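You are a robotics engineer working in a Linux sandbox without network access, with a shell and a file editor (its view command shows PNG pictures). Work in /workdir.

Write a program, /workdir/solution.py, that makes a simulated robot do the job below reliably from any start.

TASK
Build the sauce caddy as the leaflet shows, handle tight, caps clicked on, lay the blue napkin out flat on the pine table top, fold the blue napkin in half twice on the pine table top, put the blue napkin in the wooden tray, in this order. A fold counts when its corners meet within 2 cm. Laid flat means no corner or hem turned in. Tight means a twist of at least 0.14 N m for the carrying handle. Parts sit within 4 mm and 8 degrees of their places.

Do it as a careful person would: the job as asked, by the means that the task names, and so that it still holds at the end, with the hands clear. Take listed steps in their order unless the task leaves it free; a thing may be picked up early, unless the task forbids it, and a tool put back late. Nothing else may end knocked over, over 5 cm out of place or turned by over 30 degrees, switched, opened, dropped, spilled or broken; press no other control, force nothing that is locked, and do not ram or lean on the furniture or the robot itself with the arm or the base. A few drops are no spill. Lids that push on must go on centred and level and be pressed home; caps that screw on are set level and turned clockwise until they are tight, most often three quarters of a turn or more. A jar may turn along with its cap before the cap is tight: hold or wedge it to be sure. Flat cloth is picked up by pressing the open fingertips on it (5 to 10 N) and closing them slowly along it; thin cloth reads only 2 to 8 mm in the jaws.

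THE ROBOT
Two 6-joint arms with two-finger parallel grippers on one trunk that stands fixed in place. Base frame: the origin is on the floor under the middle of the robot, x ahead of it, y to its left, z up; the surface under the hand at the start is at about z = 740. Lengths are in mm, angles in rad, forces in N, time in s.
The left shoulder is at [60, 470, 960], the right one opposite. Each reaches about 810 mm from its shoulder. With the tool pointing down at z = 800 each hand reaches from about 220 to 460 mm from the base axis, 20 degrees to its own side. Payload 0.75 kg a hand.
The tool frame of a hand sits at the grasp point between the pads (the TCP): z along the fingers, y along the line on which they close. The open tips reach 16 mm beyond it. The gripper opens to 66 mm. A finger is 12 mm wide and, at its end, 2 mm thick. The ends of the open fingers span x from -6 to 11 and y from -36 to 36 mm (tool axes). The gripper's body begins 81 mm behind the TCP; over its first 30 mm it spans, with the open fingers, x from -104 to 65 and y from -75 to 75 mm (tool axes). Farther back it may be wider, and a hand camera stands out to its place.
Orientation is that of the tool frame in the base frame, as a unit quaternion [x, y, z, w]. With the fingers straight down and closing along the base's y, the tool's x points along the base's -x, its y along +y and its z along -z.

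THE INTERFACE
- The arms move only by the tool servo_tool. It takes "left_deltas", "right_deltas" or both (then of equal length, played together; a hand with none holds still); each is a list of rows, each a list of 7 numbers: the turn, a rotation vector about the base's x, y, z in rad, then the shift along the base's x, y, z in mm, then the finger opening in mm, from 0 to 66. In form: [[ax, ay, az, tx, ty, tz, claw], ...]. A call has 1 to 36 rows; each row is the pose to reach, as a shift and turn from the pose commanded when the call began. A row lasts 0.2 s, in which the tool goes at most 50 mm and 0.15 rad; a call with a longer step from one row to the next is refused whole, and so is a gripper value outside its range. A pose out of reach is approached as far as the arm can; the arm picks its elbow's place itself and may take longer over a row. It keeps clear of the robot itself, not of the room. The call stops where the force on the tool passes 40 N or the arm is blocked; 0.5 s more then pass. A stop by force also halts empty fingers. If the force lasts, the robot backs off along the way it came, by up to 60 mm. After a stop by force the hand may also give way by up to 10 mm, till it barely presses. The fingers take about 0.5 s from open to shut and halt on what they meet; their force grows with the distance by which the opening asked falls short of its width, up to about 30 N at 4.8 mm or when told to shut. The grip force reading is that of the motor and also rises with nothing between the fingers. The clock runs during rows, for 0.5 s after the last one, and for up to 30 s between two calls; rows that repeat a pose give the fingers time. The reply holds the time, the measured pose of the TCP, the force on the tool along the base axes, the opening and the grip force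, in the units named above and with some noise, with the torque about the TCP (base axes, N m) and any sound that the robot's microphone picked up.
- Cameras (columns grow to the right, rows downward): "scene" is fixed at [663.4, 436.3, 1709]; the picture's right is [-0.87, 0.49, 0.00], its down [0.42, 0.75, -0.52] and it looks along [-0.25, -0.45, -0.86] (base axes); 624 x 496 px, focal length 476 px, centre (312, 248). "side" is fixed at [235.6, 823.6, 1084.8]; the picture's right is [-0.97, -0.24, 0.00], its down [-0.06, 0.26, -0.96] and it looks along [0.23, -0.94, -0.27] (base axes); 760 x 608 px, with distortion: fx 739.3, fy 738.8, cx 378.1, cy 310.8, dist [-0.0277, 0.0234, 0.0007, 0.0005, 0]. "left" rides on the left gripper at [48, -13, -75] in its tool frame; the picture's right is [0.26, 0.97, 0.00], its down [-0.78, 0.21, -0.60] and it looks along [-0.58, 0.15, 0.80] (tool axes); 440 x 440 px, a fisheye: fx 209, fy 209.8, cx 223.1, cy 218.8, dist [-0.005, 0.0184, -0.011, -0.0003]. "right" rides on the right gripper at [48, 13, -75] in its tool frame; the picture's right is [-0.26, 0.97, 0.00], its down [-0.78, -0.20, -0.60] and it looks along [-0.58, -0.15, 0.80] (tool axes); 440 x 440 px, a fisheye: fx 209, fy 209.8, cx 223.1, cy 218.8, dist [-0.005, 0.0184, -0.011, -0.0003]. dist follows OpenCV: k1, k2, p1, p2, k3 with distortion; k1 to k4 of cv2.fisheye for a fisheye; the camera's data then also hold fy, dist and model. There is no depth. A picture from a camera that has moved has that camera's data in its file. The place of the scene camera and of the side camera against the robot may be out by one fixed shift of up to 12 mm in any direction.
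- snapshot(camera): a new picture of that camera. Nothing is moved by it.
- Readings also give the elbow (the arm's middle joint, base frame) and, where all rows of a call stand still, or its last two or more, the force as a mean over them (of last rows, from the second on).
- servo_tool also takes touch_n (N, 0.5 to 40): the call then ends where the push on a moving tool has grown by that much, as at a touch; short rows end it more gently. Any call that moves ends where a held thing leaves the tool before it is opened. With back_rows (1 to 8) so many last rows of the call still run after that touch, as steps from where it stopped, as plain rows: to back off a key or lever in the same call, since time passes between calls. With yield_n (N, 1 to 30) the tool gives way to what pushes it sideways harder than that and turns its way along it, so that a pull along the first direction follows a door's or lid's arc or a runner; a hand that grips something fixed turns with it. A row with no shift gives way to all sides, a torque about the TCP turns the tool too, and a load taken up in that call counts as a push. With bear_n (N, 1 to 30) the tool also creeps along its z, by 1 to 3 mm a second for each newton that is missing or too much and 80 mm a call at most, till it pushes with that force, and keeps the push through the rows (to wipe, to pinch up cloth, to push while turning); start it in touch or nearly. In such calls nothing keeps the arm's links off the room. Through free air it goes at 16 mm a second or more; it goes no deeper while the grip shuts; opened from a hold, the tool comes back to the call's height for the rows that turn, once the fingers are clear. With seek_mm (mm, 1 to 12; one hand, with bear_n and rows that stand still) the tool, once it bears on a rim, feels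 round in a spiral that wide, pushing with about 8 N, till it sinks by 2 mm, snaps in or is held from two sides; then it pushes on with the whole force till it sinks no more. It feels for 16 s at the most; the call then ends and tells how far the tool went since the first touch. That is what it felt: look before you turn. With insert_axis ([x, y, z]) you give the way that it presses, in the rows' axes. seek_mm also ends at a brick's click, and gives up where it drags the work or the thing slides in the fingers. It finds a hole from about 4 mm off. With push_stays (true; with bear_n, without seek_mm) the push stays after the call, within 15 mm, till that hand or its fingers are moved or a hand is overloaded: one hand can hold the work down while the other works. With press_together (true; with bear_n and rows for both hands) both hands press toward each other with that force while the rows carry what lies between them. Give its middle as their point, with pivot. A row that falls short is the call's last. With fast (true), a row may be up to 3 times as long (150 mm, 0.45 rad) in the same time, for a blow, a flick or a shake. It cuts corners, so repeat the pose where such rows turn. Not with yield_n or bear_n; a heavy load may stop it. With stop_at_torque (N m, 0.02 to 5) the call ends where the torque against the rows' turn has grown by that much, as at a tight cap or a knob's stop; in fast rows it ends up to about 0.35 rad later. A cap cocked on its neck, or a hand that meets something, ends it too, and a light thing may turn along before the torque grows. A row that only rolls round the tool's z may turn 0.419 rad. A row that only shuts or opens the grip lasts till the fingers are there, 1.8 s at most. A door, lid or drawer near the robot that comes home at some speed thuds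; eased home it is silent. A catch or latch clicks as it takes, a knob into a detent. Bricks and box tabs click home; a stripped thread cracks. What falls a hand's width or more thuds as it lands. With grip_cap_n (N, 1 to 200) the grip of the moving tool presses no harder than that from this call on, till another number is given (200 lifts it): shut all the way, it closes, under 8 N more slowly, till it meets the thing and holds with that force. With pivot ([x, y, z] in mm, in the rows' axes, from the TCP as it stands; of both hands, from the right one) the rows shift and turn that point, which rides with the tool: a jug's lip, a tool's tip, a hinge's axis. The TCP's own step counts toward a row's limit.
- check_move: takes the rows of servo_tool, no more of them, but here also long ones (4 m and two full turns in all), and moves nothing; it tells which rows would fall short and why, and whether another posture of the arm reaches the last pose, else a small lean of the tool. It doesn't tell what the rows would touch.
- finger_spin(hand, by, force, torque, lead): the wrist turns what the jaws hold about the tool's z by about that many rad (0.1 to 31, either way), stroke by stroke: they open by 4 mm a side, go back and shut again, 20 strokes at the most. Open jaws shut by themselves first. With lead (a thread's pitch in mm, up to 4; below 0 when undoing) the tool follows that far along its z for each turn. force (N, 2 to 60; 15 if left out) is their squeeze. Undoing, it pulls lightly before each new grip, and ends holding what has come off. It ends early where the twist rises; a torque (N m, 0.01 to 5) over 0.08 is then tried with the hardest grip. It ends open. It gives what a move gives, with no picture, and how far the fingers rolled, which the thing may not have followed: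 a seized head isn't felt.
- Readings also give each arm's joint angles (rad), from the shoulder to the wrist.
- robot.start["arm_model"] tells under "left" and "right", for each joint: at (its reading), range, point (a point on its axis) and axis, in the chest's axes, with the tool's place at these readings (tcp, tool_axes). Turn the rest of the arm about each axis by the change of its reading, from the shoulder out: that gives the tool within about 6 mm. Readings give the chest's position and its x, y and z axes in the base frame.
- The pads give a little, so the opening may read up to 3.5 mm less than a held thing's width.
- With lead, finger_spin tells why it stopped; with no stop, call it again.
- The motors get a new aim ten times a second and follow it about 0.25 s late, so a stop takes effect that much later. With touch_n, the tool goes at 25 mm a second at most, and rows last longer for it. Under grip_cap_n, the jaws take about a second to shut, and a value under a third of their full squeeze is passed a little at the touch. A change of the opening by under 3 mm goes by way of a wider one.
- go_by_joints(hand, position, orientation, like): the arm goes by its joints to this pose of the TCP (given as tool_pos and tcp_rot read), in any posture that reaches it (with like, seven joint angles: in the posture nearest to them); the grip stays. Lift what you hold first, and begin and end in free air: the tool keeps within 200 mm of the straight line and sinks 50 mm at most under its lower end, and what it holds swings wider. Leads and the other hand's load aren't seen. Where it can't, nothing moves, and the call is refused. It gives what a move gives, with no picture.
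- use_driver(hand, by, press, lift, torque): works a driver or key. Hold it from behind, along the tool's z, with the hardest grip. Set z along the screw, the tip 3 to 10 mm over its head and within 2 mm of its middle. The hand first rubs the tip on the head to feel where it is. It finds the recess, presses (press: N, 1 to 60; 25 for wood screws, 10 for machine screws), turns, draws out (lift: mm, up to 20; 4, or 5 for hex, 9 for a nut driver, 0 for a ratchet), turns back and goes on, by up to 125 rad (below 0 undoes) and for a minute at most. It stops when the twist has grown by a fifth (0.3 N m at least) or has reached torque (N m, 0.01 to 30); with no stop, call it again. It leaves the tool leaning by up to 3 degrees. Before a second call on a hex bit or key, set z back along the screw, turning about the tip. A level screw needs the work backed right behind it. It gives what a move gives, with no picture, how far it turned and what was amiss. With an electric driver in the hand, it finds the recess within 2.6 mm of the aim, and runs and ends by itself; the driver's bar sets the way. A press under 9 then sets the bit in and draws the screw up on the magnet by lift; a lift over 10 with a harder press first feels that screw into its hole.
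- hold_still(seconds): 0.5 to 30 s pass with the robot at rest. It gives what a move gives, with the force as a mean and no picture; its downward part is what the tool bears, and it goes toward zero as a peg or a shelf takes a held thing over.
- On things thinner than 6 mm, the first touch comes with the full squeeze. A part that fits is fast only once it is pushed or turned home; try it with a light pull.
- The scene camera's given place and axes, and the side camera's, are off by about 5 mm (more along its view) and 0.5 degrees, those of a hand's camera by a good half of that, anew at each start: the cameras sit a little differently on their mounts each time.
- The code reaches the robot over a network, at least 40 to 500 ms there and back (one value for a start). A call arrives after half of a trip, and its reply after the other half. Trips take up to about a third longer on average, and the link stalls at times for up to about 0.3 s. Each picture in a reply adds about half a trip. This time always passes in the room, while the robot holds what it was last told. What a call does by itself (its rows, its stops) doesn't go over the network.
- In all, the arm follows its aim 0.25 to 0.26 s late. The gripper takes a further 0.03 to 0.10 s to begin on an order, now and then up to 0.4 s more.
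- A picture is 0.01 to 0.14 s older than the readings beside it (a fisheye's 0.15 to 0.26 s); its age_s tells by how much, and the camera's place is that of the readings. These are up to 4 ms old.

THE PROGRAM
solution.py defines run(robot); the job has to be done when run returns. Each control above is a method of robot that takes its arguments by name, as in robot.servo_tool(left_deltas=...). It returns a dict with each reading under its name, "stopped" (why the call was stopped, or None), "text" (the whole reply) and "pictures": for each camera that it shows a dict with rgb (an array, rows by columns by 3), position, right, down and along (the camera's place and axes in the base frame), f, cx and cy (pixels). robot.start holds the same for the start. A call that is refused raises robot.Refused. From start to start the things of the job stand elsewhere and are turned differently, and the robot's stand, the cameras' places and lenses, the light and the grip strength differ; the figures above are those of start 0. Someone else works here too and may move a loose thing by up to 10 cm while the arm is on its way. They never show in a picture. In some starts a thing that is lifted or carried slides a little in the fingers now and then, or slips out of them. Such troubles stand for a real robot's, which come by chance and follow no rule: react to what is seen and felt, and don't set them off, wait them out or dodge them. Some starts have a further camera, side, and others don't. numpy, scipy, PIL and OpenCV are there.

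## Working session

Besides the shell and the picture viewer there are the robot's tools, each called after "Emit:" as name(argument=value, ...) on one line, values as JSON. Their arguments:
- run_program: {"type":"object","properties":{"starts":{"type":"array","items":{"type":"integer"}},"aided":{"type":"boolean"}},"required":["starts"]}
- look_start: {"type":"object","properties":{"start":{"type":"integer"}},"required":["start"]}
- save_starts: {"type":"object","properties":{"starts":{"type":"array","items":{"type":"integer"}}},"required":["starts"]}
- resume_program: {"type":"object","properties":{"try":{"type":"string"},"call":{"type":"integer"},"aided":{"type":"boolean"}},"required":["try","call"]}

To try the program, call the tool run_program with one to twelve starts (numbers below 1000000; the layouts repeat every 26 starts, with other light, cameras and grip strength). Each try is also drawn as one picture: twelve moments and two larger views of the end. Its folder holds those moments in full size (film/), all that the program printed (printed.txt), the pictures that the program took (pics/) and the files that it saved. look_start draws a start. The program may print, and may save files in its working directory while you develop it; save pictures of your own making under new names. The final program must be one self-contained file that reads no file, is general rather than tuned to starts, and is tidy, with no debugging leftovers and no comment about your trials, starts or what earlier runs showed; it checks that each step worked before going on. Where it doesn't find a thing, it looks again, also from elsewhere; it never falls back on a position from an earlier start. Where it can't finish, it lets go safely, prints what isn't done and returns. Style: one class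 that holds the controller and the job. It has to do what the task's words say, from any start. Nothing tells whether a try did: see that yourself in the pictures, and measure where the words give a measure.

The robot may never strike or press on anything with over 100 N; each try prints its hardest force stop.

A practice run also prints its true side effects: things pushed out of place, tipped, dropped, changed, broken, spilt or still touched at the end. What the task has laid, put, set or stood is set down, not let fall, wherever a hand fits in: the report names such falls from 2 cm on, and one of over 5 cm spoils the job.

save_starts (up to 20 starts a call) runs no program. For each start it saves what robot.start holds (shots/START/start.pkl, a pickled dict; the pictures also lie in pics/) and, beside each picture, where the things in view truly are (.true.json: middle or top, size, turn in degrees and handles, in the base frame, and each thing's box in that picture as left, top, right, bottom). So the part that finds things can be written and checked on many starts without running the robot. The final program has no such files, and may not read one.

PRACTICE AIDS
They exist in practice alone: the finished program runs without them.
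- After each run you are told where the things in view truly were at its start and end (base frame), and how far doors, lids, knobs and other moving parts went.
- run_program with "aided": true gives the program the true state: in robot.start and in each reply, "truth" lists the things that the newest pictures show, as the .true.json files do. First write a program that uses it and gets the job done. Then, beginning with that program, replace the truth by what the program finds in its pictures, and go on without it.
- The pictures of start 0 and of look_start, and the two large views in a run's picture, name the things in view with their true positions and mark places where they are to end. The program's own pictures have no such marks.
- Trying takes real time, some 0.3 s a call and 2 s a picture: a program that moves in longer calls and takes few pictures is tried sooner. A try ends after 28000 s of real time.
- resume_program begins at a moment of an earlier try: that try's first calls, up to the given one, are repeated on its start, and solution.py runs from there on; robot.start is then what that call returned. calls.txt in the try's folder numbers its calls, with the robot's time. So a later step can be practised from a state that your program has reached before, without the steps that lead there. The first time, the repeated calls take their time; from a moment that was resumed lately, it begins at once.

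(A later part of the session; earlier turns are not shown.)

```bash
cd /workdir; sed -n 265,378p src/85_napkin.py
```

```text
                break
        self.hang('taut')

    def spread(self, sense):
        """Lets the cloth hang taut between both hands; lays it out toward the robot, or away at -1."""
        def ways(*stations):
            return {hand: [(np.array([x, self.bench[1] + SIDE[hand] * self.span() / 2, TABLE + z]), rot)
                           for x, z in stations] for hand, rot in rots.items()}

        rots = self.lift(HANDS, 120) and self.hang_out(self.bench)
        if not rots:
            return False
        self.tauten()
        depth = np.interp(self.span(), (180, 255, 380), (310, 280, 210))
        first, last = np.clip(self.bench[0] + sense * 230, 190, 640), self.bench[0] - sense * 126 + 6
        return (self.lead(ways((first, depth + 30)), rest=4)
                and self.lead(ways(*[(first + (last - first) * share, z)
                                     for share, z in ((.03, depth + 12), (.26, depth - 35), (.92, 20), (1, 6))])))

    def take_by_hem(self, outline, least, turn_over):
        """Spreads the cloth by the ends of what looks most like a hem; tells whether there was one."""
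        for pair in likely_hems(outline, self.crease)[:4]:
            cost, spots = self.share_out(*[corner_spot(*ends) for ends in permutations(pair.ends)])
            self.say('PAIR', round(pair.score, 2), [c.pos[:2].round().tolist() for c in pair.ends], cost)
            if pair.score > least and cost < 16:
                break
        else:
            return False
        chord = spots['left'].pos - spots['right'].pos
        sense = np.sign((outline.mean(0) - spots['right'].pos) @ np.cross(chord, UP))
        if turn_over is None:
            turn_over = sense > 0 and self.crease < self.bench[0]
        self.crease = np.inf
        self.say('OVER', turn_over)
        if self.take(spots) and self.spread(-sense if turn_over else sense):
            self.napkin, self.crease = self.bench, self.fingertips('left')[0]
            if turn_over:
                self.uncurl(dict.fromkeys(HANDS, sense * FAR * 22), 4)
            else:
                self.release(HANDS)
        return True

    def take_by_tip(self, outline):
        """Trails the cloth by a corner that sticks far out, at best not the one that was held last."""
        def rank(corner):
            return (30 * corner.angle - norm(corner.pos - outline.mean(0))
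                    + 100 * (norm(corner.pos - self.last_hold) < 50))

        self.crease = np.inf
        for corner in sorted(corners_of(outline), key=rank):
            cost, spots = self.share_out(corner_spot(corner))
            if cost < 8:
                break
        else:
            raise RuntimeError('no hand can get at the napkin')
        self.last_hold = corner.pos
        if self.take(spots) and self.trail(*spots):
            self.napkin, self.last_hold = self.bench, self.fingertips(*spots)
            self.release(spots)

    def stroke(self, spots):
        """Pins the cloth with one finger of each hand, and strokes a corner flat with the other."""
        if not self.hover(spots):
            return False
        self.touch_down(spots, 6)
        self.hang('pinned')
        closing = {hand: self.tool(hand)[1][:, 1] for hand in spots}
        drifts = {hand: np.r_[0, 0, 0, P['drift'] * y * np.sign(y @ spots[hand].across)]
                  for hand, y in closing.items()}
        self.slide_fingers(spots, max(spot.stroke for spot in spots.values()), drifts, **bearing_down(6))
        return True

    def smooth_hem(self, outline, hem):
        """Strokes the corners of a hem flat, though they be turned in, and pulls it toward the bench."""
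        corners = {hand: corner_of(quadrangle(outline), hem, LEFT * SIDE[hand]) for hand in HANDS}
        if not self.stroke({hand: stroke_spot(corner, np.clip(2 * norm(outline - corner.pos).min() + 12, 34, 64))
                            for hand, corner in corners.items()}):
            return
        pull = (self.bench - self.napkin) @ hem
        if pull > 18:
            self.say('PULL', pull)
            self.lead({hand: [(self.fingertips(hand) + hem * (pull - 8), self.tool(hand)[1])] for hand in HANDS},
                      .3, **bearing_down(4))
        self.lift(HANDS, 80)

    def smooth(self, outline):
        """Smooths the near hem and the far one, until the napkin lies on the bench; gives its outline then."""
        hem = FAR if self.napkin[0] < self.bench[0] - 15 else -FAR
        for count in range(4):
            self.smooth_hem(outline, hem)
            outline, hem = self.view_napkin(), -hem
            if area(outline) < .75 * NAPKIN ** 2 or count and abs(self.napkin[0] - self.bench[0]) < 25:
                break
        return outline

    def lay_flat(self):
        """Takes the napkin up and lays it out anew until it lies flat; gives its outline."""
        before, tolerance = 0., 13.5
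        while self.reading['t'] < TIME_LIMIT:
            outline, turn_over = self.view_napkin(), None
            if self.choose_bench()[1] > 80 and outline[:, 1].min() > self.things['tray'].pos[1]:
                self.shift_tray()
            self.bench = self.choose_bench()
            share = area(outline) / NAPKIN ** 2
            self.say('FLAW', unevenness(outline), sides_of(quadrangle(outline)).round(), chamfers(outline).round(), share)
            if share > .77:
                turn_over = False
            if share > .77 and norm(self.napkin - self.bench) < 70:
                outline = self.smooth(outline)
                self.say('FLAW', unevenness(outline), sides_of(quadrangle(outline)).round(), chamfers(outline).round())
                if unevenness(outline) < tolerance and abs(self.napkin[0] - self.bench[0]) < 30:
                    return outline
                turn_over, tolerance = chamfers(outline).max() > 17, min(tolerance + 1.5, 17)
            stuck = self.crease < np.inf and share < min(.5, 1.05 * before)
```

```bash
cd /workdir; sed -n 150,260p runs/097_start58/log.txt | cut -c1-190
```

```text
207 t469 = pick True gaps 23.0 66.0
208 t473   < servo_tool {} STOP ['heard: thud', 'stopped in row 16 (left hand): the held thing left the tool']
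212 t483 > locate (yellow bottle)
215 t490 > look_at ([299.0, 374.8, 740.0],arr)
217 t494 = look_at (left) gaps 65.3 66.0
217 t494 > examine ((left),yellow bottle,130)
217 t494 = examine 0.66 gaps 65.3 66.0
217 t494 > look_at ([323.3, 352.4, 762.5],arr)
219 t502 = look_at (left) gaps 65.3 66.0
219 t502 > examine ((left,left),yellow bottle,60)
219 t502 = examine 0.64 gaps 65.3 66.0
219 t502 > way_up (yellow bottle)
219 t502 = way_up (left,1.07,[379.0, 149.3, 740.0]) gaps 65.3 66.0
219 t502 > pick (left,yellow bottle,1.07)
221 t510   measure yellow bottle [277.8 383.5 762.5] d [ 1.9 -0.5  0. ] axis [ 47.3 -32.3] share 0.42 [T [315.0, 357.0] z[734.0, 791.0] tilt 90 yaw -124.0]
222 t512   settle 1 [-0.3 -0.3  1. ] [ 0.1 -0.2  0.2]
223 t512   measure yellow bottle [278.5 382.8 762.5] d [ 0.7 -0.7  0. ] axis [ 47.4 -32.1] share 0.50 [T [315.0, 357.0] z[734.0, 791.0] tilt 90 yaw -124.0]
227 t518   settle 4 [-0.7  0.3 -0.9] [-0.1  0.2  0.1]
230 t522   measure yellow bottle [278.4 382.6 818.2] d [ 0.2 -0.2 -0.4] axis [ 47.6 -31.9] share 0.38 [T [315.0, 358.0] z[789.0, 847.0] tilt 90 yaw -124.0]
230 t522 = pick True gaps 43.5 66.0
230 t522 > set_down (left,[379.0, 149.3, 740.0])
232 t529   measure yellow bottle [378.4 148.9 763.3] d [ 3.4 -3.5 -0.6] axis [-1.3  0.5] share 0.39 [T [380.0, 148.0] z[758.0, 855.0] tilt 178 yaw -79.0]
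233 t531   settle 1 [ 1.7  0.2 -0.1] [-0.1 -0.3  0.2]
233 t531 > lower (left,[379.0, 149.3, 740.0])
235 t534 = lower 4.73 gaps 43.5 66.0
237 t538 > locate (yellow bottle)
240 t543 > look_at ([386.0, 143.8, 740.0],arr)
242 t548 = look_at (left) gaps 65.8 66.0
242 t548 > examine ((left),yellow bottle,130)
242 t548 = examine 0.56 gaps 65.8 66.0
242 t548 > look_at ([381.9, 148.8, 797.6],arr)
244 t554 = look_at (left) gaps 65.8 66.0
244 t554 > examine ((left,left),yellow bottle,60)
244 t554 = examine 0.58 gaps 65.8 66.0
244 t554 > route (yellow bottle)
244 t554 = route (left,0.15,None) gaps 65.8 66.0
244 t554 > pick (left,yellow bottle,0.15)
246 t560   measure yellow bottle [382.5 148.3 740. ] d [-1.4 -0.9  0. ] axis [-0.  0.] share 0.50 [T [384.0, 147.0] z[740.0, 835.0] tilt 180 yaw -79.0]
246 t560   measure yellow bottle [382.5 148.3 740. ] d [-9.4  6.1  0. ] axis [-0.  0.] share 0.50 [T [384.0, 147.0] z[740.0, 835.0] tilt 180 yaw -79.0]
247 t562   settle 1 [ 0.4  0.8 -0.3] [-0.3 -0.1 -0.3]
248 t562   measure yellow bottle [382.4 148.6 740. ] d [-0.1  0.3  0. ] axis [-0.  0.] share 0.50 [T [384.0, 147.0] z[740.0, 835.0] tilt 180 yaw -79.0]
248 t562   measure yellow bottle [382.4 148.6 740. ] d [-6.6  5.8  0. ] axis [-0.  0.] share 0.50 [T [384.0, 147.0] z[740.0, 835.0] tilt 180 yaw -79.0]
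249 t564   settle 1 [-1.   0.8 -0.2] [ 0.4 -0.1 -0.4]
252 t570 = pick False gaps 57.6 66.0
252 t570 > route (yellow bottle)
252 t570 = route (left,0.15,None) gaps 57.6 66.0
252 t570 > pick (left,yellow bottle,0.15)
254 t572   measure yellow bottle [382.7 148.6 740. ] d [ 0.3 -0.1  0. ] axis [-0.  0.] share 0.50 [T [384.0, 147.0] z[740.0, 835.0] tilt 180 yaw -79.0]
255 t574   settle 1 [ 1.6 -0.7  1. ] [-0.3 -0.1  0.2]
256 t574   measure yellow bottle [382.3 148.6 740. ] d [-0.4 -0.   0. ] axis [-0.  0.] share 0.50 [T [384.0, 147.0] z[740.0, 835.0] tilt 180 yaw -79.0]
256 t574   measure yellow bottle [388.3 139.5 740. ] d [-2.4 -2.1  0. ] axis [-0.  0.] share 0.35 [T [384.0, 147.0] z[740.0, 835.0] tilt 180 yaw -79.0]
257 t576   settle 1 [-0.4  0.2 -0.3] [ 0.2 -0.1 -0.1]
260 t581 = pick False gaps 57.4 66.0
260 t581 > route (yellow bottle)
260 t581 = route (left,0.15,None) gaps 57.4 66.0
260 t581 > pick (left,yellow bottle,0.15)
262 t583   measure yellow bottle [382.6 148.6 740. ] d [0.3 0.  0. ] axis [-0.  0.] share 0.48 [T [384.0, 147.0] z[740.0, 835.0] tilt 180 yaw -79.0]
262 t583   measure yellow bottle [382.6 148.6 740. ] d [-7.7  5.6  0. ] axis [-0.  0.] share 0.49 [T [384.0, 147.0] z[740.0, 835.0] tilt 180 yaw -79.0]
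263 t585   settle 1 [0.6 0.7 1.4] [-0.2  0.4  0.2]
264 t585   measure yellow bottle [382.6 148.6 740. ] d [-0.1  0.   0. ] axis [-0.  0.] share 0.50 [T [384.0, 147.0] z[740.0, 835.0] tilt 180 yaw -79.0]
264 t585   measure yellow bottle [382.5 148.6 740. ] d [-5.1  5.5  0. ] axis [-0.  0.] share 0.50 [T [384.0, 147.0] z[740.0, 835.0] tilt 180 yaw -79.0]
265 t587   settle 1 [-0.7 -0.9 -0.1] [ 0.  -0.4  0. ]
268 t593 = pick False gaps 57.5 66.0
268 t593 > route (yellow bottle)
268 t593 = route (left,0.15,None) gaps 57.5 66.0
268 t593 > pick (left,yellow bottle,0.15)
270 t595   measure yellow bottle [382.4 148.5 740. ] d [-0.2 -0.1  0. ] axis [-0.  0.] share 0.49 [T [384.0, 147.0] z[740.0, 835.0] tilt 180 yaw -78.0]
270 t595   measure yellow bottle [382.4 148.5 740. ] d [-5.2  5.4  0. ] axis [-0.  0.] share 0.49 [T [384.0, 147.0] z[740.0, 835.0] tilt 180 yaw -78.0]
271 t596   settle 1 [-0.6  0.1  1.5] [-0.2  0.3 -0.2]
272 t596   measure yellow bottle [382.4 148.4 740. ] d [-0.  -0.1  0. ] axis [-0.  0.] share 0.50 [T [384.0, 147.0] z[740.0, 835.0] tilt 180 yaw -78.0]
272 t596   measure yellow bottle [382.3 148.5 740. ] d [-5.1  5.4  0. ] axis [-0.  0.] share 0.50 [T [384.0, 147.0] z[740.0, 835.0] tilt 180 yaw -78.0]
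273 t598   settle 1 [-0.   0.2  0.4] [ 0.3  0.1 -0.2]
276 t604 = pick False gaps 57.3 66.0
276 t604 > route (yellow bottle)
276 t604 = route (left,0.15,None) gaps 57.3 66.0
276 t604 > pick (left,yellow bottle,0.15)
278 t606   measure yellow bottle [382.6 148.5 740. ] d [0.2 0.  0. ] axis [-0.  0.] share 0.48 [T [384.0, 147.0] z[740.0, 835.0] tilt 180 yaw -78.0]
278 t606   measure yellow bottle [382.6 148.5 740. ] d [-6.3  5.5  0. ] axis [-0.  0.] share 0.49 [T [384.0, 147.0] z[740.0, 835.0] tilt 180 yaw -78.0]
279 t608   settle 1 [ 1.4 -0.6  0.5] [-0.5 -0.1  0.2]
280 t608   measure yellow bottle [382.6 148.6 740. ] d [-0.   0.1  0. ] axis [-0.  0.] share 0.50 [T [384.0, 147.0] z[740.0, 835.0] tilt 180 yaw -78.0]
280 t608   measure yellow bottle [382.6 148.6 740. ] d [-6.5  5.6  0. ] axis [-0.  0.] share 0.50 [T [384.0, 147.0] z[740.0, 835.0] tilt 180 yaw -78.0]
281 t610   settle 1 [-1.1  0.  -0.5] [ 0.2 -0.   0.1]
284 t616 = pick False gaps 57.6 66.0
284 t616 > route (yellow bottle)
284 t616 = route (left,0.15,None) gaps 57.6 66.0
284 t616 > pick (left,yellow bottle,0.15)
286 t618   measure yellow bottle [382.5 148.5 740. ] d [-0.1 -0.   0. ] axis [-0.  0.] share 0.48 [T [384.0, 147.0] z[740.0, 835.0] tilt 180 yaw -79.0]
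286 t618   measure yellow bottle [382.6 148.5 740. ] d [-5.   5.4  0. ] axis [-0.  0.] share 0.49 [T [384.0, 147.0] z[740.0, 835.0] tilt 180 yaw -79.0]
287 t620   settle 1 [0.4 0.1 0.5] [-0.2  0.2  0.1]
288 t620   measure yellow bottle [382.4 148.3 740. ] d [-0.1 -0.2  0. ] axis [-0.  0.] share 0.50 [T [384.0, 147.0] z[740.0, 835.0] tilt 180 yaw -79.0]
288 t620   measure yellow bottle [382.4 148.3 740. ] d [-5.1  5.3  0. ] axis [-0.  0.] share 0.50 [T [384.0, 147.0] z[740.0, 835.0] tilt 180 yaw -79.0]
289 t622   settle 1 [-0.3  0.4 -1.1] [ 0.3  0.2 -0. ]
292 t628 = pick False gaps 57.4 66.0
292 t628 > route (yellow bottle)
292 t628 = route (left,0.15,None) gaps 57.4 66.0
292 t628 > pick (left,yellow bottle,0.15)
294 t629   measure yellow bottle [382.6 148.5 740. ] d [0.2 0.2 0. ] axis [-0.  0.] share 0.50 [T [384.0, 147.0] z[740.0, 835.0] tilt 180 yaw -79.0]
295 t632   settle 1 [ 0.   0.5 -1.5] [0.3 0.2 0.1]
296 t632   measure yellow bottle [382.6 148.4 740. ] d [-0.  -0.1  0. ] axis [-0.  0.] share 0.50 [T [384.0, 147.0] z[740.0, 835.0] tilt 180 yaw -79.0]
296 t632   measure yellow bottle [382.6 148.4 740. ] d [-5.   5.4  0. ] axis [-0.  0.] share 0.50 [T [384.0, 147.0] z[740.0, 835.0] tilt 180 yaw -79.0]
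297 t633   settle 1 [-0.7 -1.  -0.7] [-0.3  0.1 -0. ]
300 t639 = pick False gaps 57.5 66.0
300 t639 > route (yellow bottle)
300 t639 = route (left,0.15,None) gaps 57.5 66.0
300 t639 > pick (left,yellow bottle,0.15)
302 t641   measure yellow bottle [382.5 148.3 740. ] d [-0.  -0.1  0. ] axis [-0.  0.] share 0.50 [T [384.0, 147.0] z[740.0, 835.0] tilt 180 yaw -79.0]
302 t641   measure yellow bottle [382.5 148.3 740. ] d [-5.   5.4  0. ] axis [-0.  0.] share 0.50 [T [384.0, 147.0] z[740.0, 835.0] tilt 180 yaw -79.0]
303 t643   settle 1 [ 0.3 -0.   0.3] [ 0.2  0.1 -0. ]
304 t643   measure yellow bottle [382.5 148.5 740. ] d [-0.   0.2  0. ] axis [-0.  0.] share 0.50 [T [384.0, 147.0] z[740.0, 835.0] tilt 180 yaw -79.0]
304 t643   measure yellow bottle [382.5 148.5 740. ] d [-6.6  5.7  0. ] axis [-0.  0.] share 0.50 [T [384.0, 147.0] z[740.0, 835.0] tilt 180 yaw -79.0]
305 t645   settle 1 [ 0.1  0.3 -0. ] [-0.4  0.1  0.2]
```

```bash
cd /workdir; cat src/80_caddy.py
```

```text
    # ------------------------------------------------------------ handling parts

    def seat(self, thing):
        """Where the part belongs, on its base as that stands now."""
        return compose((thing.base.pos, thing.base.rot), (thing.offset, np.eye(3)))

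    def carried(self, hand):
        load = self.arms[hand].load
        if load is None:
            return []
        return [load] + [thing for thing in self.things.values() if thing.fitted and load.kind == 'caddy']

    def follow_up(self):
        """Moves what the hands hold along with them, and fitted parts along with their bases."""
        for hand, arm in self.arms.items():
            if arm.load is not None:
                arm.load.pos, arm.load.rot = compose(self.tool(hand), arm.hold)
        for thing in self.things.values():
            if thing.fitted:
                thing.pos, thing.rot = self.seat(thing)

    def find_plate(self, views):
        """Turns the caddy's frame so that the brass plate lies toward its -y."""
        caddy = self.things['caddy']
        sides = [caddy.rot @ rot_z(k * np.pi / 2) for k in range(4)]

        def evidence(view):
            view = self.isolate(view, caddy)
            brass, weight = np.transpose([brassiness(view, caddy.pos, rot) for rot in sides])
            return (np.clip(brass, 0, .25) - .09) * weight

        total, unseen = sum(map(evidence, views), np.zeros(4)), [0, 1, 2, 3]
        while unseen and not (total.max() > .15 and np.sort(total)[2] < .01):
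            side = max(unseen, key=total.__getitem__)
            unseen.remove(side)
            places = [sides[side] @ (x, -y, z) + caddy.pos
                      for x in (-80, 0, 80) for y, z in ((170, 150), (200, 190), (230, 250))]
            for view in self.look_at(sides[side] @ (0, -68, 14) + caddy.pos, places):
                total += 3 * evidence(view)
        caddy.rot = sides[total.argmax()]

    def pick(self, hand, thing, tilt):
        """Takes a part up from the table; tells whether it is in the hand."""
        arm, width = self.arms[hand], grasp_of(thing)[2]
        self.park(OTHER[hand])
        cost, heading = self.best_grasp(hand, thing, (thing.pos, thing.rot), tilt, min(OPEN, width + 22))
        planned = thing.pos

        def grasp():
            return grasp_on(thing, (thing.pos, thing.rot), heading, tilt)

        arm.gap = OPEN
        self.travel(hand, raised(grasp(), HOVER))
        for height in (20, 0):
            if not self.recheck([self.look(hand)], thing):
                thing.pos = None
            if thing.pos is None or norm(thing.pos - planned) > 12:
                self.move(hand, self.overhead(hand, self.tool(hand), TABLE + 200))
                return False
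            arm.gap = min(OPEN, width + 22)
            self.settle(hand, raised(grasp(), height), 1.5 + height / 8)
        self.grip(hand, 0.)
        if abs(self.gap(hand) + 2 - width) > 6:
            self.let_go(hand)
            return False
        pos, rot = compose(invert(self.tool(hand)), (thing.pos, thing.rot))
        middle = pos + rot[:, 2] * grasp_of(thing)[0]
        arm.load, arm.hold = thing, (pos - middle * (0, 1, 0), rot)
        self.move(hand, raised(self.tool(hand), HOVER), speed=.5, rest=2)
        return self.check_hold(hand, self.look(hand))

    def check_hold(self, hand, view):
        """Measures how the part lies in the fingers; tells whether it is still there."""
        arm = self.arms[hand]
        thing, tool = arm.load, (view.hand.pos, view.hand.rot)
        if self.gap(hand) < grasp_of(thing)[2] / 2:
            self.let_go(hand, OPEN)
            thing.pos = None
            return False
        fits = []
        for bonus, sigma, reaches in ((.08, [.007, .01, 0, .5, .2, .5], (5, 3, 2, 2)),
                                      (0, [.02, .05, 0, 1.5, .2, 2], (14, 9, 5, 3, 2, 2))):
            thing.pos, thing.rot = compose(tool, arm.hold)
            pads = (thing.pos + thing.rot[:, 2] * grasp_of(thing)[0], tool[1])
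            fits.append((self.measure([view], thing, sigma, pads, reaches) + bonus, thing.pos, thing.rot))
        arm.hold = compose(invert(tool), max(fits, key=lambda fit: fit[0])[1:])
        self.follow_up()
        return True

    def let_go(self, hand, play=14):
        """Opens the fingers till they are free, and lifts the hand off."""
        self.arms[hand].load = None
        for _ in range(3):
            self.grip(hand, min(OPEN, self.gap(hand) + play))
            if self.reading[hand + '_gripper_force'] < 2:
                break
        clear = self.overhead(hand, self.tool(hand), self.tool(hand)[0][2] + HOVER)
        if self.move(hand, clear, speed=.4, rest=2)['stopped']:
            self.move(hand, clear, speed=.4, rest=2)

    def holding_at(self, hand, pos, rot):
        """The tool's pose, near to this rotation, at which its load stands upright at pos."""
        offset, within = self.arms[hand].hold
        axis = rot @ within[:, 2]
        rot = turn(unit(np.cross(axis, UP)) * np.arccos(np.clip(axis[2], -1, 1))) @ rot
        return pos - rot @ offset, rot

    def held_tilt(self, hand):
        axis = self.arms[hand].hold[1][:, 2]
        return np.arctan2(-axis[0], -axis[2])

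    def bring(self, hand, pose, height):
        """Carries the load to above a pose; gives the tool's rotation for setting it down."""
        thing, tilt = self.arms[hand].load, self.held_tilt(hand)
        _, heading = self.best_grasp(hand, thing, pose, tilt, self.gap(hand) + 12, self.mates(thing, pose))
        rot = grasp_on(thing, pose, heading, tilt)[1]
        self.travel(hand, self.holding_at(hand, pose[0] + UP * height, rot), speed=.8)
        return rot

    def press(self, hand, force, rows, **options):
        return self.stay([hand], rows, bear_n=force, insert_axis=[0, 0, -1], **options)

    def lower(self, hand, pos):
        """Lowers the load to a place, or until it bears on something; gives the height that is left."""
        thing = self.arms[hand].load
        for _ in range(3):
            before = thing.pos[2]
            self.move(hand, self.holding_at(hand, pos, self.tool(hand)[1]), speed=.15, rest=1, touch_n=9)
            if thing.pos[2] < pos[2] + 1.5 or thing.pos[2] > before - 2:
                break
        return thing.pos[2] - pos[2]

    def set_down(self, hand, pos):
        """Stands the load on the table; a cap may be set on its rim, and then rights itself."""
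        arm, thing, tilt = self.arms[hand], self.arms[hand].load, self.held_tilt(hand)
        if thing.kind == 'cap' and thing.fall:
            spare, pads = tilt - np.clip(tilt, *CAP_TILTS), np.array(grasp_of(thing)[1])
            arm.hold = compose((pads - rot_y(-spare) @ pads, rot_y(-spare)), arm.hold)
            pos = pos + UP * 9 * np.sin(min(abs(spare) * 1.5, 1.5))
        rot = self.bring(hand, (pos, np.eye(3)), 30)
        if self.check_hold(hand, self.look(hand)):
            self.settle(hand, self.holding_at(hand, pos + UP * 10, rot), 2.)
            self.lower(hand, pos)
            self.let_go(hand, 50 if thing.fall else 22)
            thing.pos, thing.rot, thing.fall = None if thing.fall else pos, np.eye(3), 0.

    def offer_up(self, hand, thing, height):
        """Brings the held part to just above its seat, by sight; tells whether it is still held."""
        caddy = self.things['caddy']
        for _ in range(4):
            planned = self.seat(thing)
            rot = self.bring(hand, planned, height + 25)
            for extra, tolerance in ((7, 2.5), (0, 1.1)):
                view = self.look(hand)
                if not self.check_hold(hand, view):
                    return False
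                if not self.recheck([view], caddy) and extra:
                    self.locate(caddy)
                    if norm(self.seat(thing)[0] - planned[0]) < 10:
                        self.bring(hand, planned, height + 25)
                if norm(self.seat(thing)[0] - planned[0]) >= 10:
                    break
                target = self.seat(thing)[0] + UP * (height + extra)
                self.settle(hand, self.holding_at(hand, target, rot), tolerance, 6)
            else:
                return True
        raise RuntimeError('the caddy does not stay in its place')

    def engage(self, hand, thing, rim, home):
        """Slips the held part past the rim of its seat, down to home; tells whether it went in."""
        for attempt in range(4):
            if not self.offer_up(hand, thing, rim + 5):
                return False
            target = self.seat(thing)[0] + UP * home
            if self.lower(hand, target) > .6 * (rim - home) and attempt:
                self.press(hand, 4, 8, seek_mm=5)
            if thing.pos[2] - target[2] < .6 * (rim - home):
                return True
        raise RuntimeError(f'the {thing.name} does not go onto its seat')

    def roll(self, hand, centre, angle, **options):
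        """Turns the upright hand about the vertical through a point."""
        pos, rot = self.tool(hand)
        return self.move(hand, *[(at_height(centre, pos[2]), pointing(bearing(-rot[:, 0]) + part))
                                 for part in np.linspace(0, angle, 5)[1:]], **options)

    def screw_on(self, hand, handle):
        """Turns the handle home stroke by stroke, bearing down so that the caddy can't turn along."""
        if not self.engage(hand, handle, 12, 3):
            return False
        for _ in range(10):
            self.press(hand, 14, 6)
            stroke = np.clip(SIDE[hand] * self.joints(hand)[5] + 2.3, .1, 4.8)
            tight = False
            if self.roll(hand, self.tool(hand)[0], -stroke, bear_n=14, stop_at_torque=.24)['stopped']:
                for _ in range(3):
                    self.send({hand: [(np.zeros(3), rot_z(-.04 * min(row, 4))) for row in range(1, 7)]},
                              bear_n=16)
                    tight = self.reading[hand + '_moment'][2] > .26
                    if tight:
                        break
            self.press(hand, 1, 6)
            self.arms[hand].load, handle.fitted = None, True
            self.grip(hand, 50.)
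            if tight:
                return True
            self.recheck([self.look(hand)], self.things['caddy'])
            self.roll(hand, handle.pos, 2.5 - SIDE[hand] * self.joints(hand)[5])
            heading = bearing(-self.tool(hand)[1][:, 0])
            self.settle(hand, grasp_on(handle, (handle.pos, np.eye(3)), heading, 0))
            self.grip(hand, 0.)
            if self.gap(hand) < 20:
                self.let_go(hand)
                return False
        raise RuntimeError('the handle does not come tight')

    def put_in_well(self, hand, thing):
        return self.engage(hand, thing, BOX['caddy'][2] - WELL_FLOOR, 0)

    def click_on(self, hand, cap):
        """Presses the cap onto its bottle until it is heard to snap."""
        snaps = self.snaps
        for _ in range(3):
            if not self.engage(hand, cap, 11, 2):
                return False
            for force in (18, 25, 30):
                if self.snaps == snaps:
                    self.press(hand, force, 8)
            self.press(hand, 1, 8)
            if self.snaps > snaps:
                return True
        raise RuntimeError(f'the {cap.name} does not click on')

    def seated(self, hand, thing):
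        """Lets go of a part, and tells whether it is then seen on its seat; a cap was heard to be."""
        thing.fitted = True
        self.let_go(hand, max(play for play in (10, 16, 24) if play == 10 or self.clearance(
            hand, self.line(hand, [raised(self.tool(hand), HOVER)]), self.gap(hand) + play, [thing, thing.base]).min() > 4))
        view = self.look(hand)
        self.recheck([view], self.things['caddy'])
        return thing.kind == 'cap' or (
            self.measure([view], thing, [.01, .01, 0, 1, 1, 1], reaches=(4, 3, 2)) > .25
            and norm(thing.pos - self.seat(thing)[0]) < 4)

    def route(self, thing):
        """The hand and tilt to take a part with, and where to stand it for the other hand, if need be."""
        here = {hand: self.grasp_costs(hand, thing, (thing.pos, thing.rot), 22) for hand in HANDS}
        there = {hand: self.grasp_costs(hand, thing, self.seat(thing), 10) for hand in HANDS}
        if thing.kind == 'handle':
            there = {hand: np.where(TILTS == 0, cost, np.inf) for hand, cost in there.items()}
        options = [((here[hand] + there[hand]).min(), hand, TILTS[(here[hand] + there[hand]).argmin()], None)
                   for hand in HANDS]
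        last = min(HANDS, key=lambda hand: there[hand].min())
        for first in HANDS:
            if min(option[0] for option in options) > here[first].min() + there[last].min() + 2:
                spots = self.free_spots(thing)
                far = np.maximum(norm(spots - SHOULDER[last]), norm(spots - SHOULDER[first]) - 110)
                for spot in spots[np.argsort(far.clip(520) + norm(spots - thing.pos) / 20)[:20]]:
                    pose = (spot, np.eye(3))
                    onward = self.grasp_costs(last, thing, pose, 22, [TILTS[there[last].argmin()]])[0]
                    cost = here[first] + self.grasp_costs(first, thing, pose, 22) + onward + there[last].min()
                    brink = ramp(spot[0] - self.things['table'].pos[0] + BOX['table'][0], 110, 40)
                    options.append((cost.min() + 1 + brink, first, TILTS[cost.argmin()], spot))
        return self.cheapest(options, thing)

    def way_up(self, thing):
        """The hand and tilt to take a fallen part with, and where to stand it up."""
        tilts = np.outer((1, -1), thing.fall - np.arange(-.6, 1.01, .1)).ravel()
        standing = tilts.clip(*CAP_TILTS) if thing.kind == 'cap' else tilts
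        options, spots = [], self.free_spots(thing)
        for hand in HANDS:
            here = (self.grasp_costs(hand, thing, (thing.pos, thing.rot), 22, tilts)
                    + 8 * ramp(abs(tilts - standing), .6, 1.4))
            best = np.argsort(here)[:6]
            for spot in spots[np.argsort(abs(norm(spots - SHOULDER[hand]) - 500)
                                         + norm(spots - thing.pos) / 4 + abs(spots[:, 0] - 450) / 2)[:24:2]]:
                cost = here[best] + self.grasp_costs(hand, thing, (spot, np.eye(3)), 22, standing[best])
                options.append((cost.min(), hand, tilts[best[cost.argmin()]], spot))
        return self.cheapest(options, thing)

    @staticmethod
    def cheapest(options, thing):
        cost, *plan = min(options, key=lambda option: option[0])
        if not np.isfinite(cost):
            raise RuntimeError(f'no hand can get at the {thing.name}')
        return plan

    def room_for(self, thing, places):
        others = [other for other in self.things.values() if other is not thing and not other.fitted]
        return np.minimum(room_among(others, places), KDTree(self.heap[:, :2]).query(places[..., :2])[0])

    def free_spots(self, thing):
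        """Places on the table with room all round."""
        spots = grid(self.things['table'].pos, BOX['table'][0] - 65, BOX['table'][1], 25)
        return spots[self.room_for(thing, spots) > 50]

    def fit(self, thing, join):
        """Gets a part onto its seat, trying again until it is seen to sit there."""
        for _ in range(10):
            if thing.pos is None:
                self.locate(thing)
            hand, tilt, spot = self.way_up(thing) if thing.fall else self.route(thing)
            if not self.pick(hand, thing, tilt):
                continue
            if spot is not None:
                self.set_down(hand, spot)
            elif join(hand, thing) and self.seated(hand, thing):
                return
            else:
                thing.fitted, thing.pos = False, None
        raise RuntimeError(f'the {thing.name} would not go on')

    def nearer(self, hand):
        """Where to draw the load along the table first, as the stretched arm can't raise much."""
        thing = self.arms[hand].load
        ways = np.linspace(thing.pos, grid(at_height(thing.pos, TABLE), 210, 210, 15), 12)
        room = self.room_for(thing, ways)
        ends = ways[-1][room.min(0) >= np.minimum(room[0] - 1, 100)]
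        return ends[(norm((ends - SHOULDER[hand])[:, :2]).clip(420) + norm(ends - thing.pos) / 10).argmin()]

    def make_room(self):
        """Carries the empty caddy by its handle to where it is out of the napkin's way."""
        caddy, handle, table = (self.things[name] for name in ('caddy', 'handle', 'table'))
        hand, arm = 'left', self.arms['left']
        for _ in range(3):
            spots = grid(table.pos, *BOX['table'][:2], 10)
            cost = norm((spots - (380, self.bench[1] + 480, TABLE)) * (.5, 1, 0))
            pos = spots[(cost + 3 * np.maximum(135 - self.room_for(caddy, spots), 0)).argmin()]
            if caddy.pos[1] > pos[1] - 70:
                return
            heading = bearing(caddy.pos + pos - 2 * SHOULDER[hand])
            self.park(OTHER[hand])
            arm.gap = 55.
            self.travel(hand, raised(grasp_on(handle, (handle.pos, np.eye(3)), heading, 0), HOVER))
            self.recheck([self.look(hand)], caddy)
            for height in (40, 0):
                self.settle(hand, raised(grasp_on(handle, (handle.pos, np.eye(3)), heading, 0), height), 2.)
            self.grip(hand, 0.)
            if self.gap(hand) > 20:
                arm.load, arm.hold = caddy, compose(invert(self.tool(hand)), (caddy.pos, caddy.rot))
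                self.move(hand, self.holding_at(hand, self.nearer(hand) + UP * 6, pointing(heading)), speed=.3)
                self.move(hand, self.holding_at(hand, at_height(caddy.pos, TABLE + 35), pointing(heading)), speed=.3)
                self.travel(hand, self.holding_at(hand, pos + UP * 35, pointing(heading)), speed=.5)
                self.settle(hand, self.holding_at(hand, pos + UP * 10, pointing(heading)), 3.)
                self.lower(hand, pos)
            self.let_go(hand, 20)
            caddy.pos, caddy.rot = at_height(caddy.pos, TABLE), rot_z(bearing(caddy.rot[:, 0]))
            if not self.recheck([self.look(hand)], caddy):
                self.locate(caddy)

    def build_caddy(self):
        """Fits the parts in the leaflet's three steps; one that gives trouble is tried again later."""
        for kinds, join in ((['handle'], self.screw_on), (['salt', 'bottle'], self.put_in_well),
                            (['cap'], self.click_on)):
            parts = [thing for thing in self.things.values() if thing.kind in kinds]
            for _ in range(2):
                parts = [part for part in parts if part.fitted or not self.attempt(self.fit, part, join)]
            if parts:
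                raise RuntimeError('not fitted: ' + ', '.join(part.name for part in parts))
            if 'handle' in kinds:
                self.attempt(self.make_room)
```

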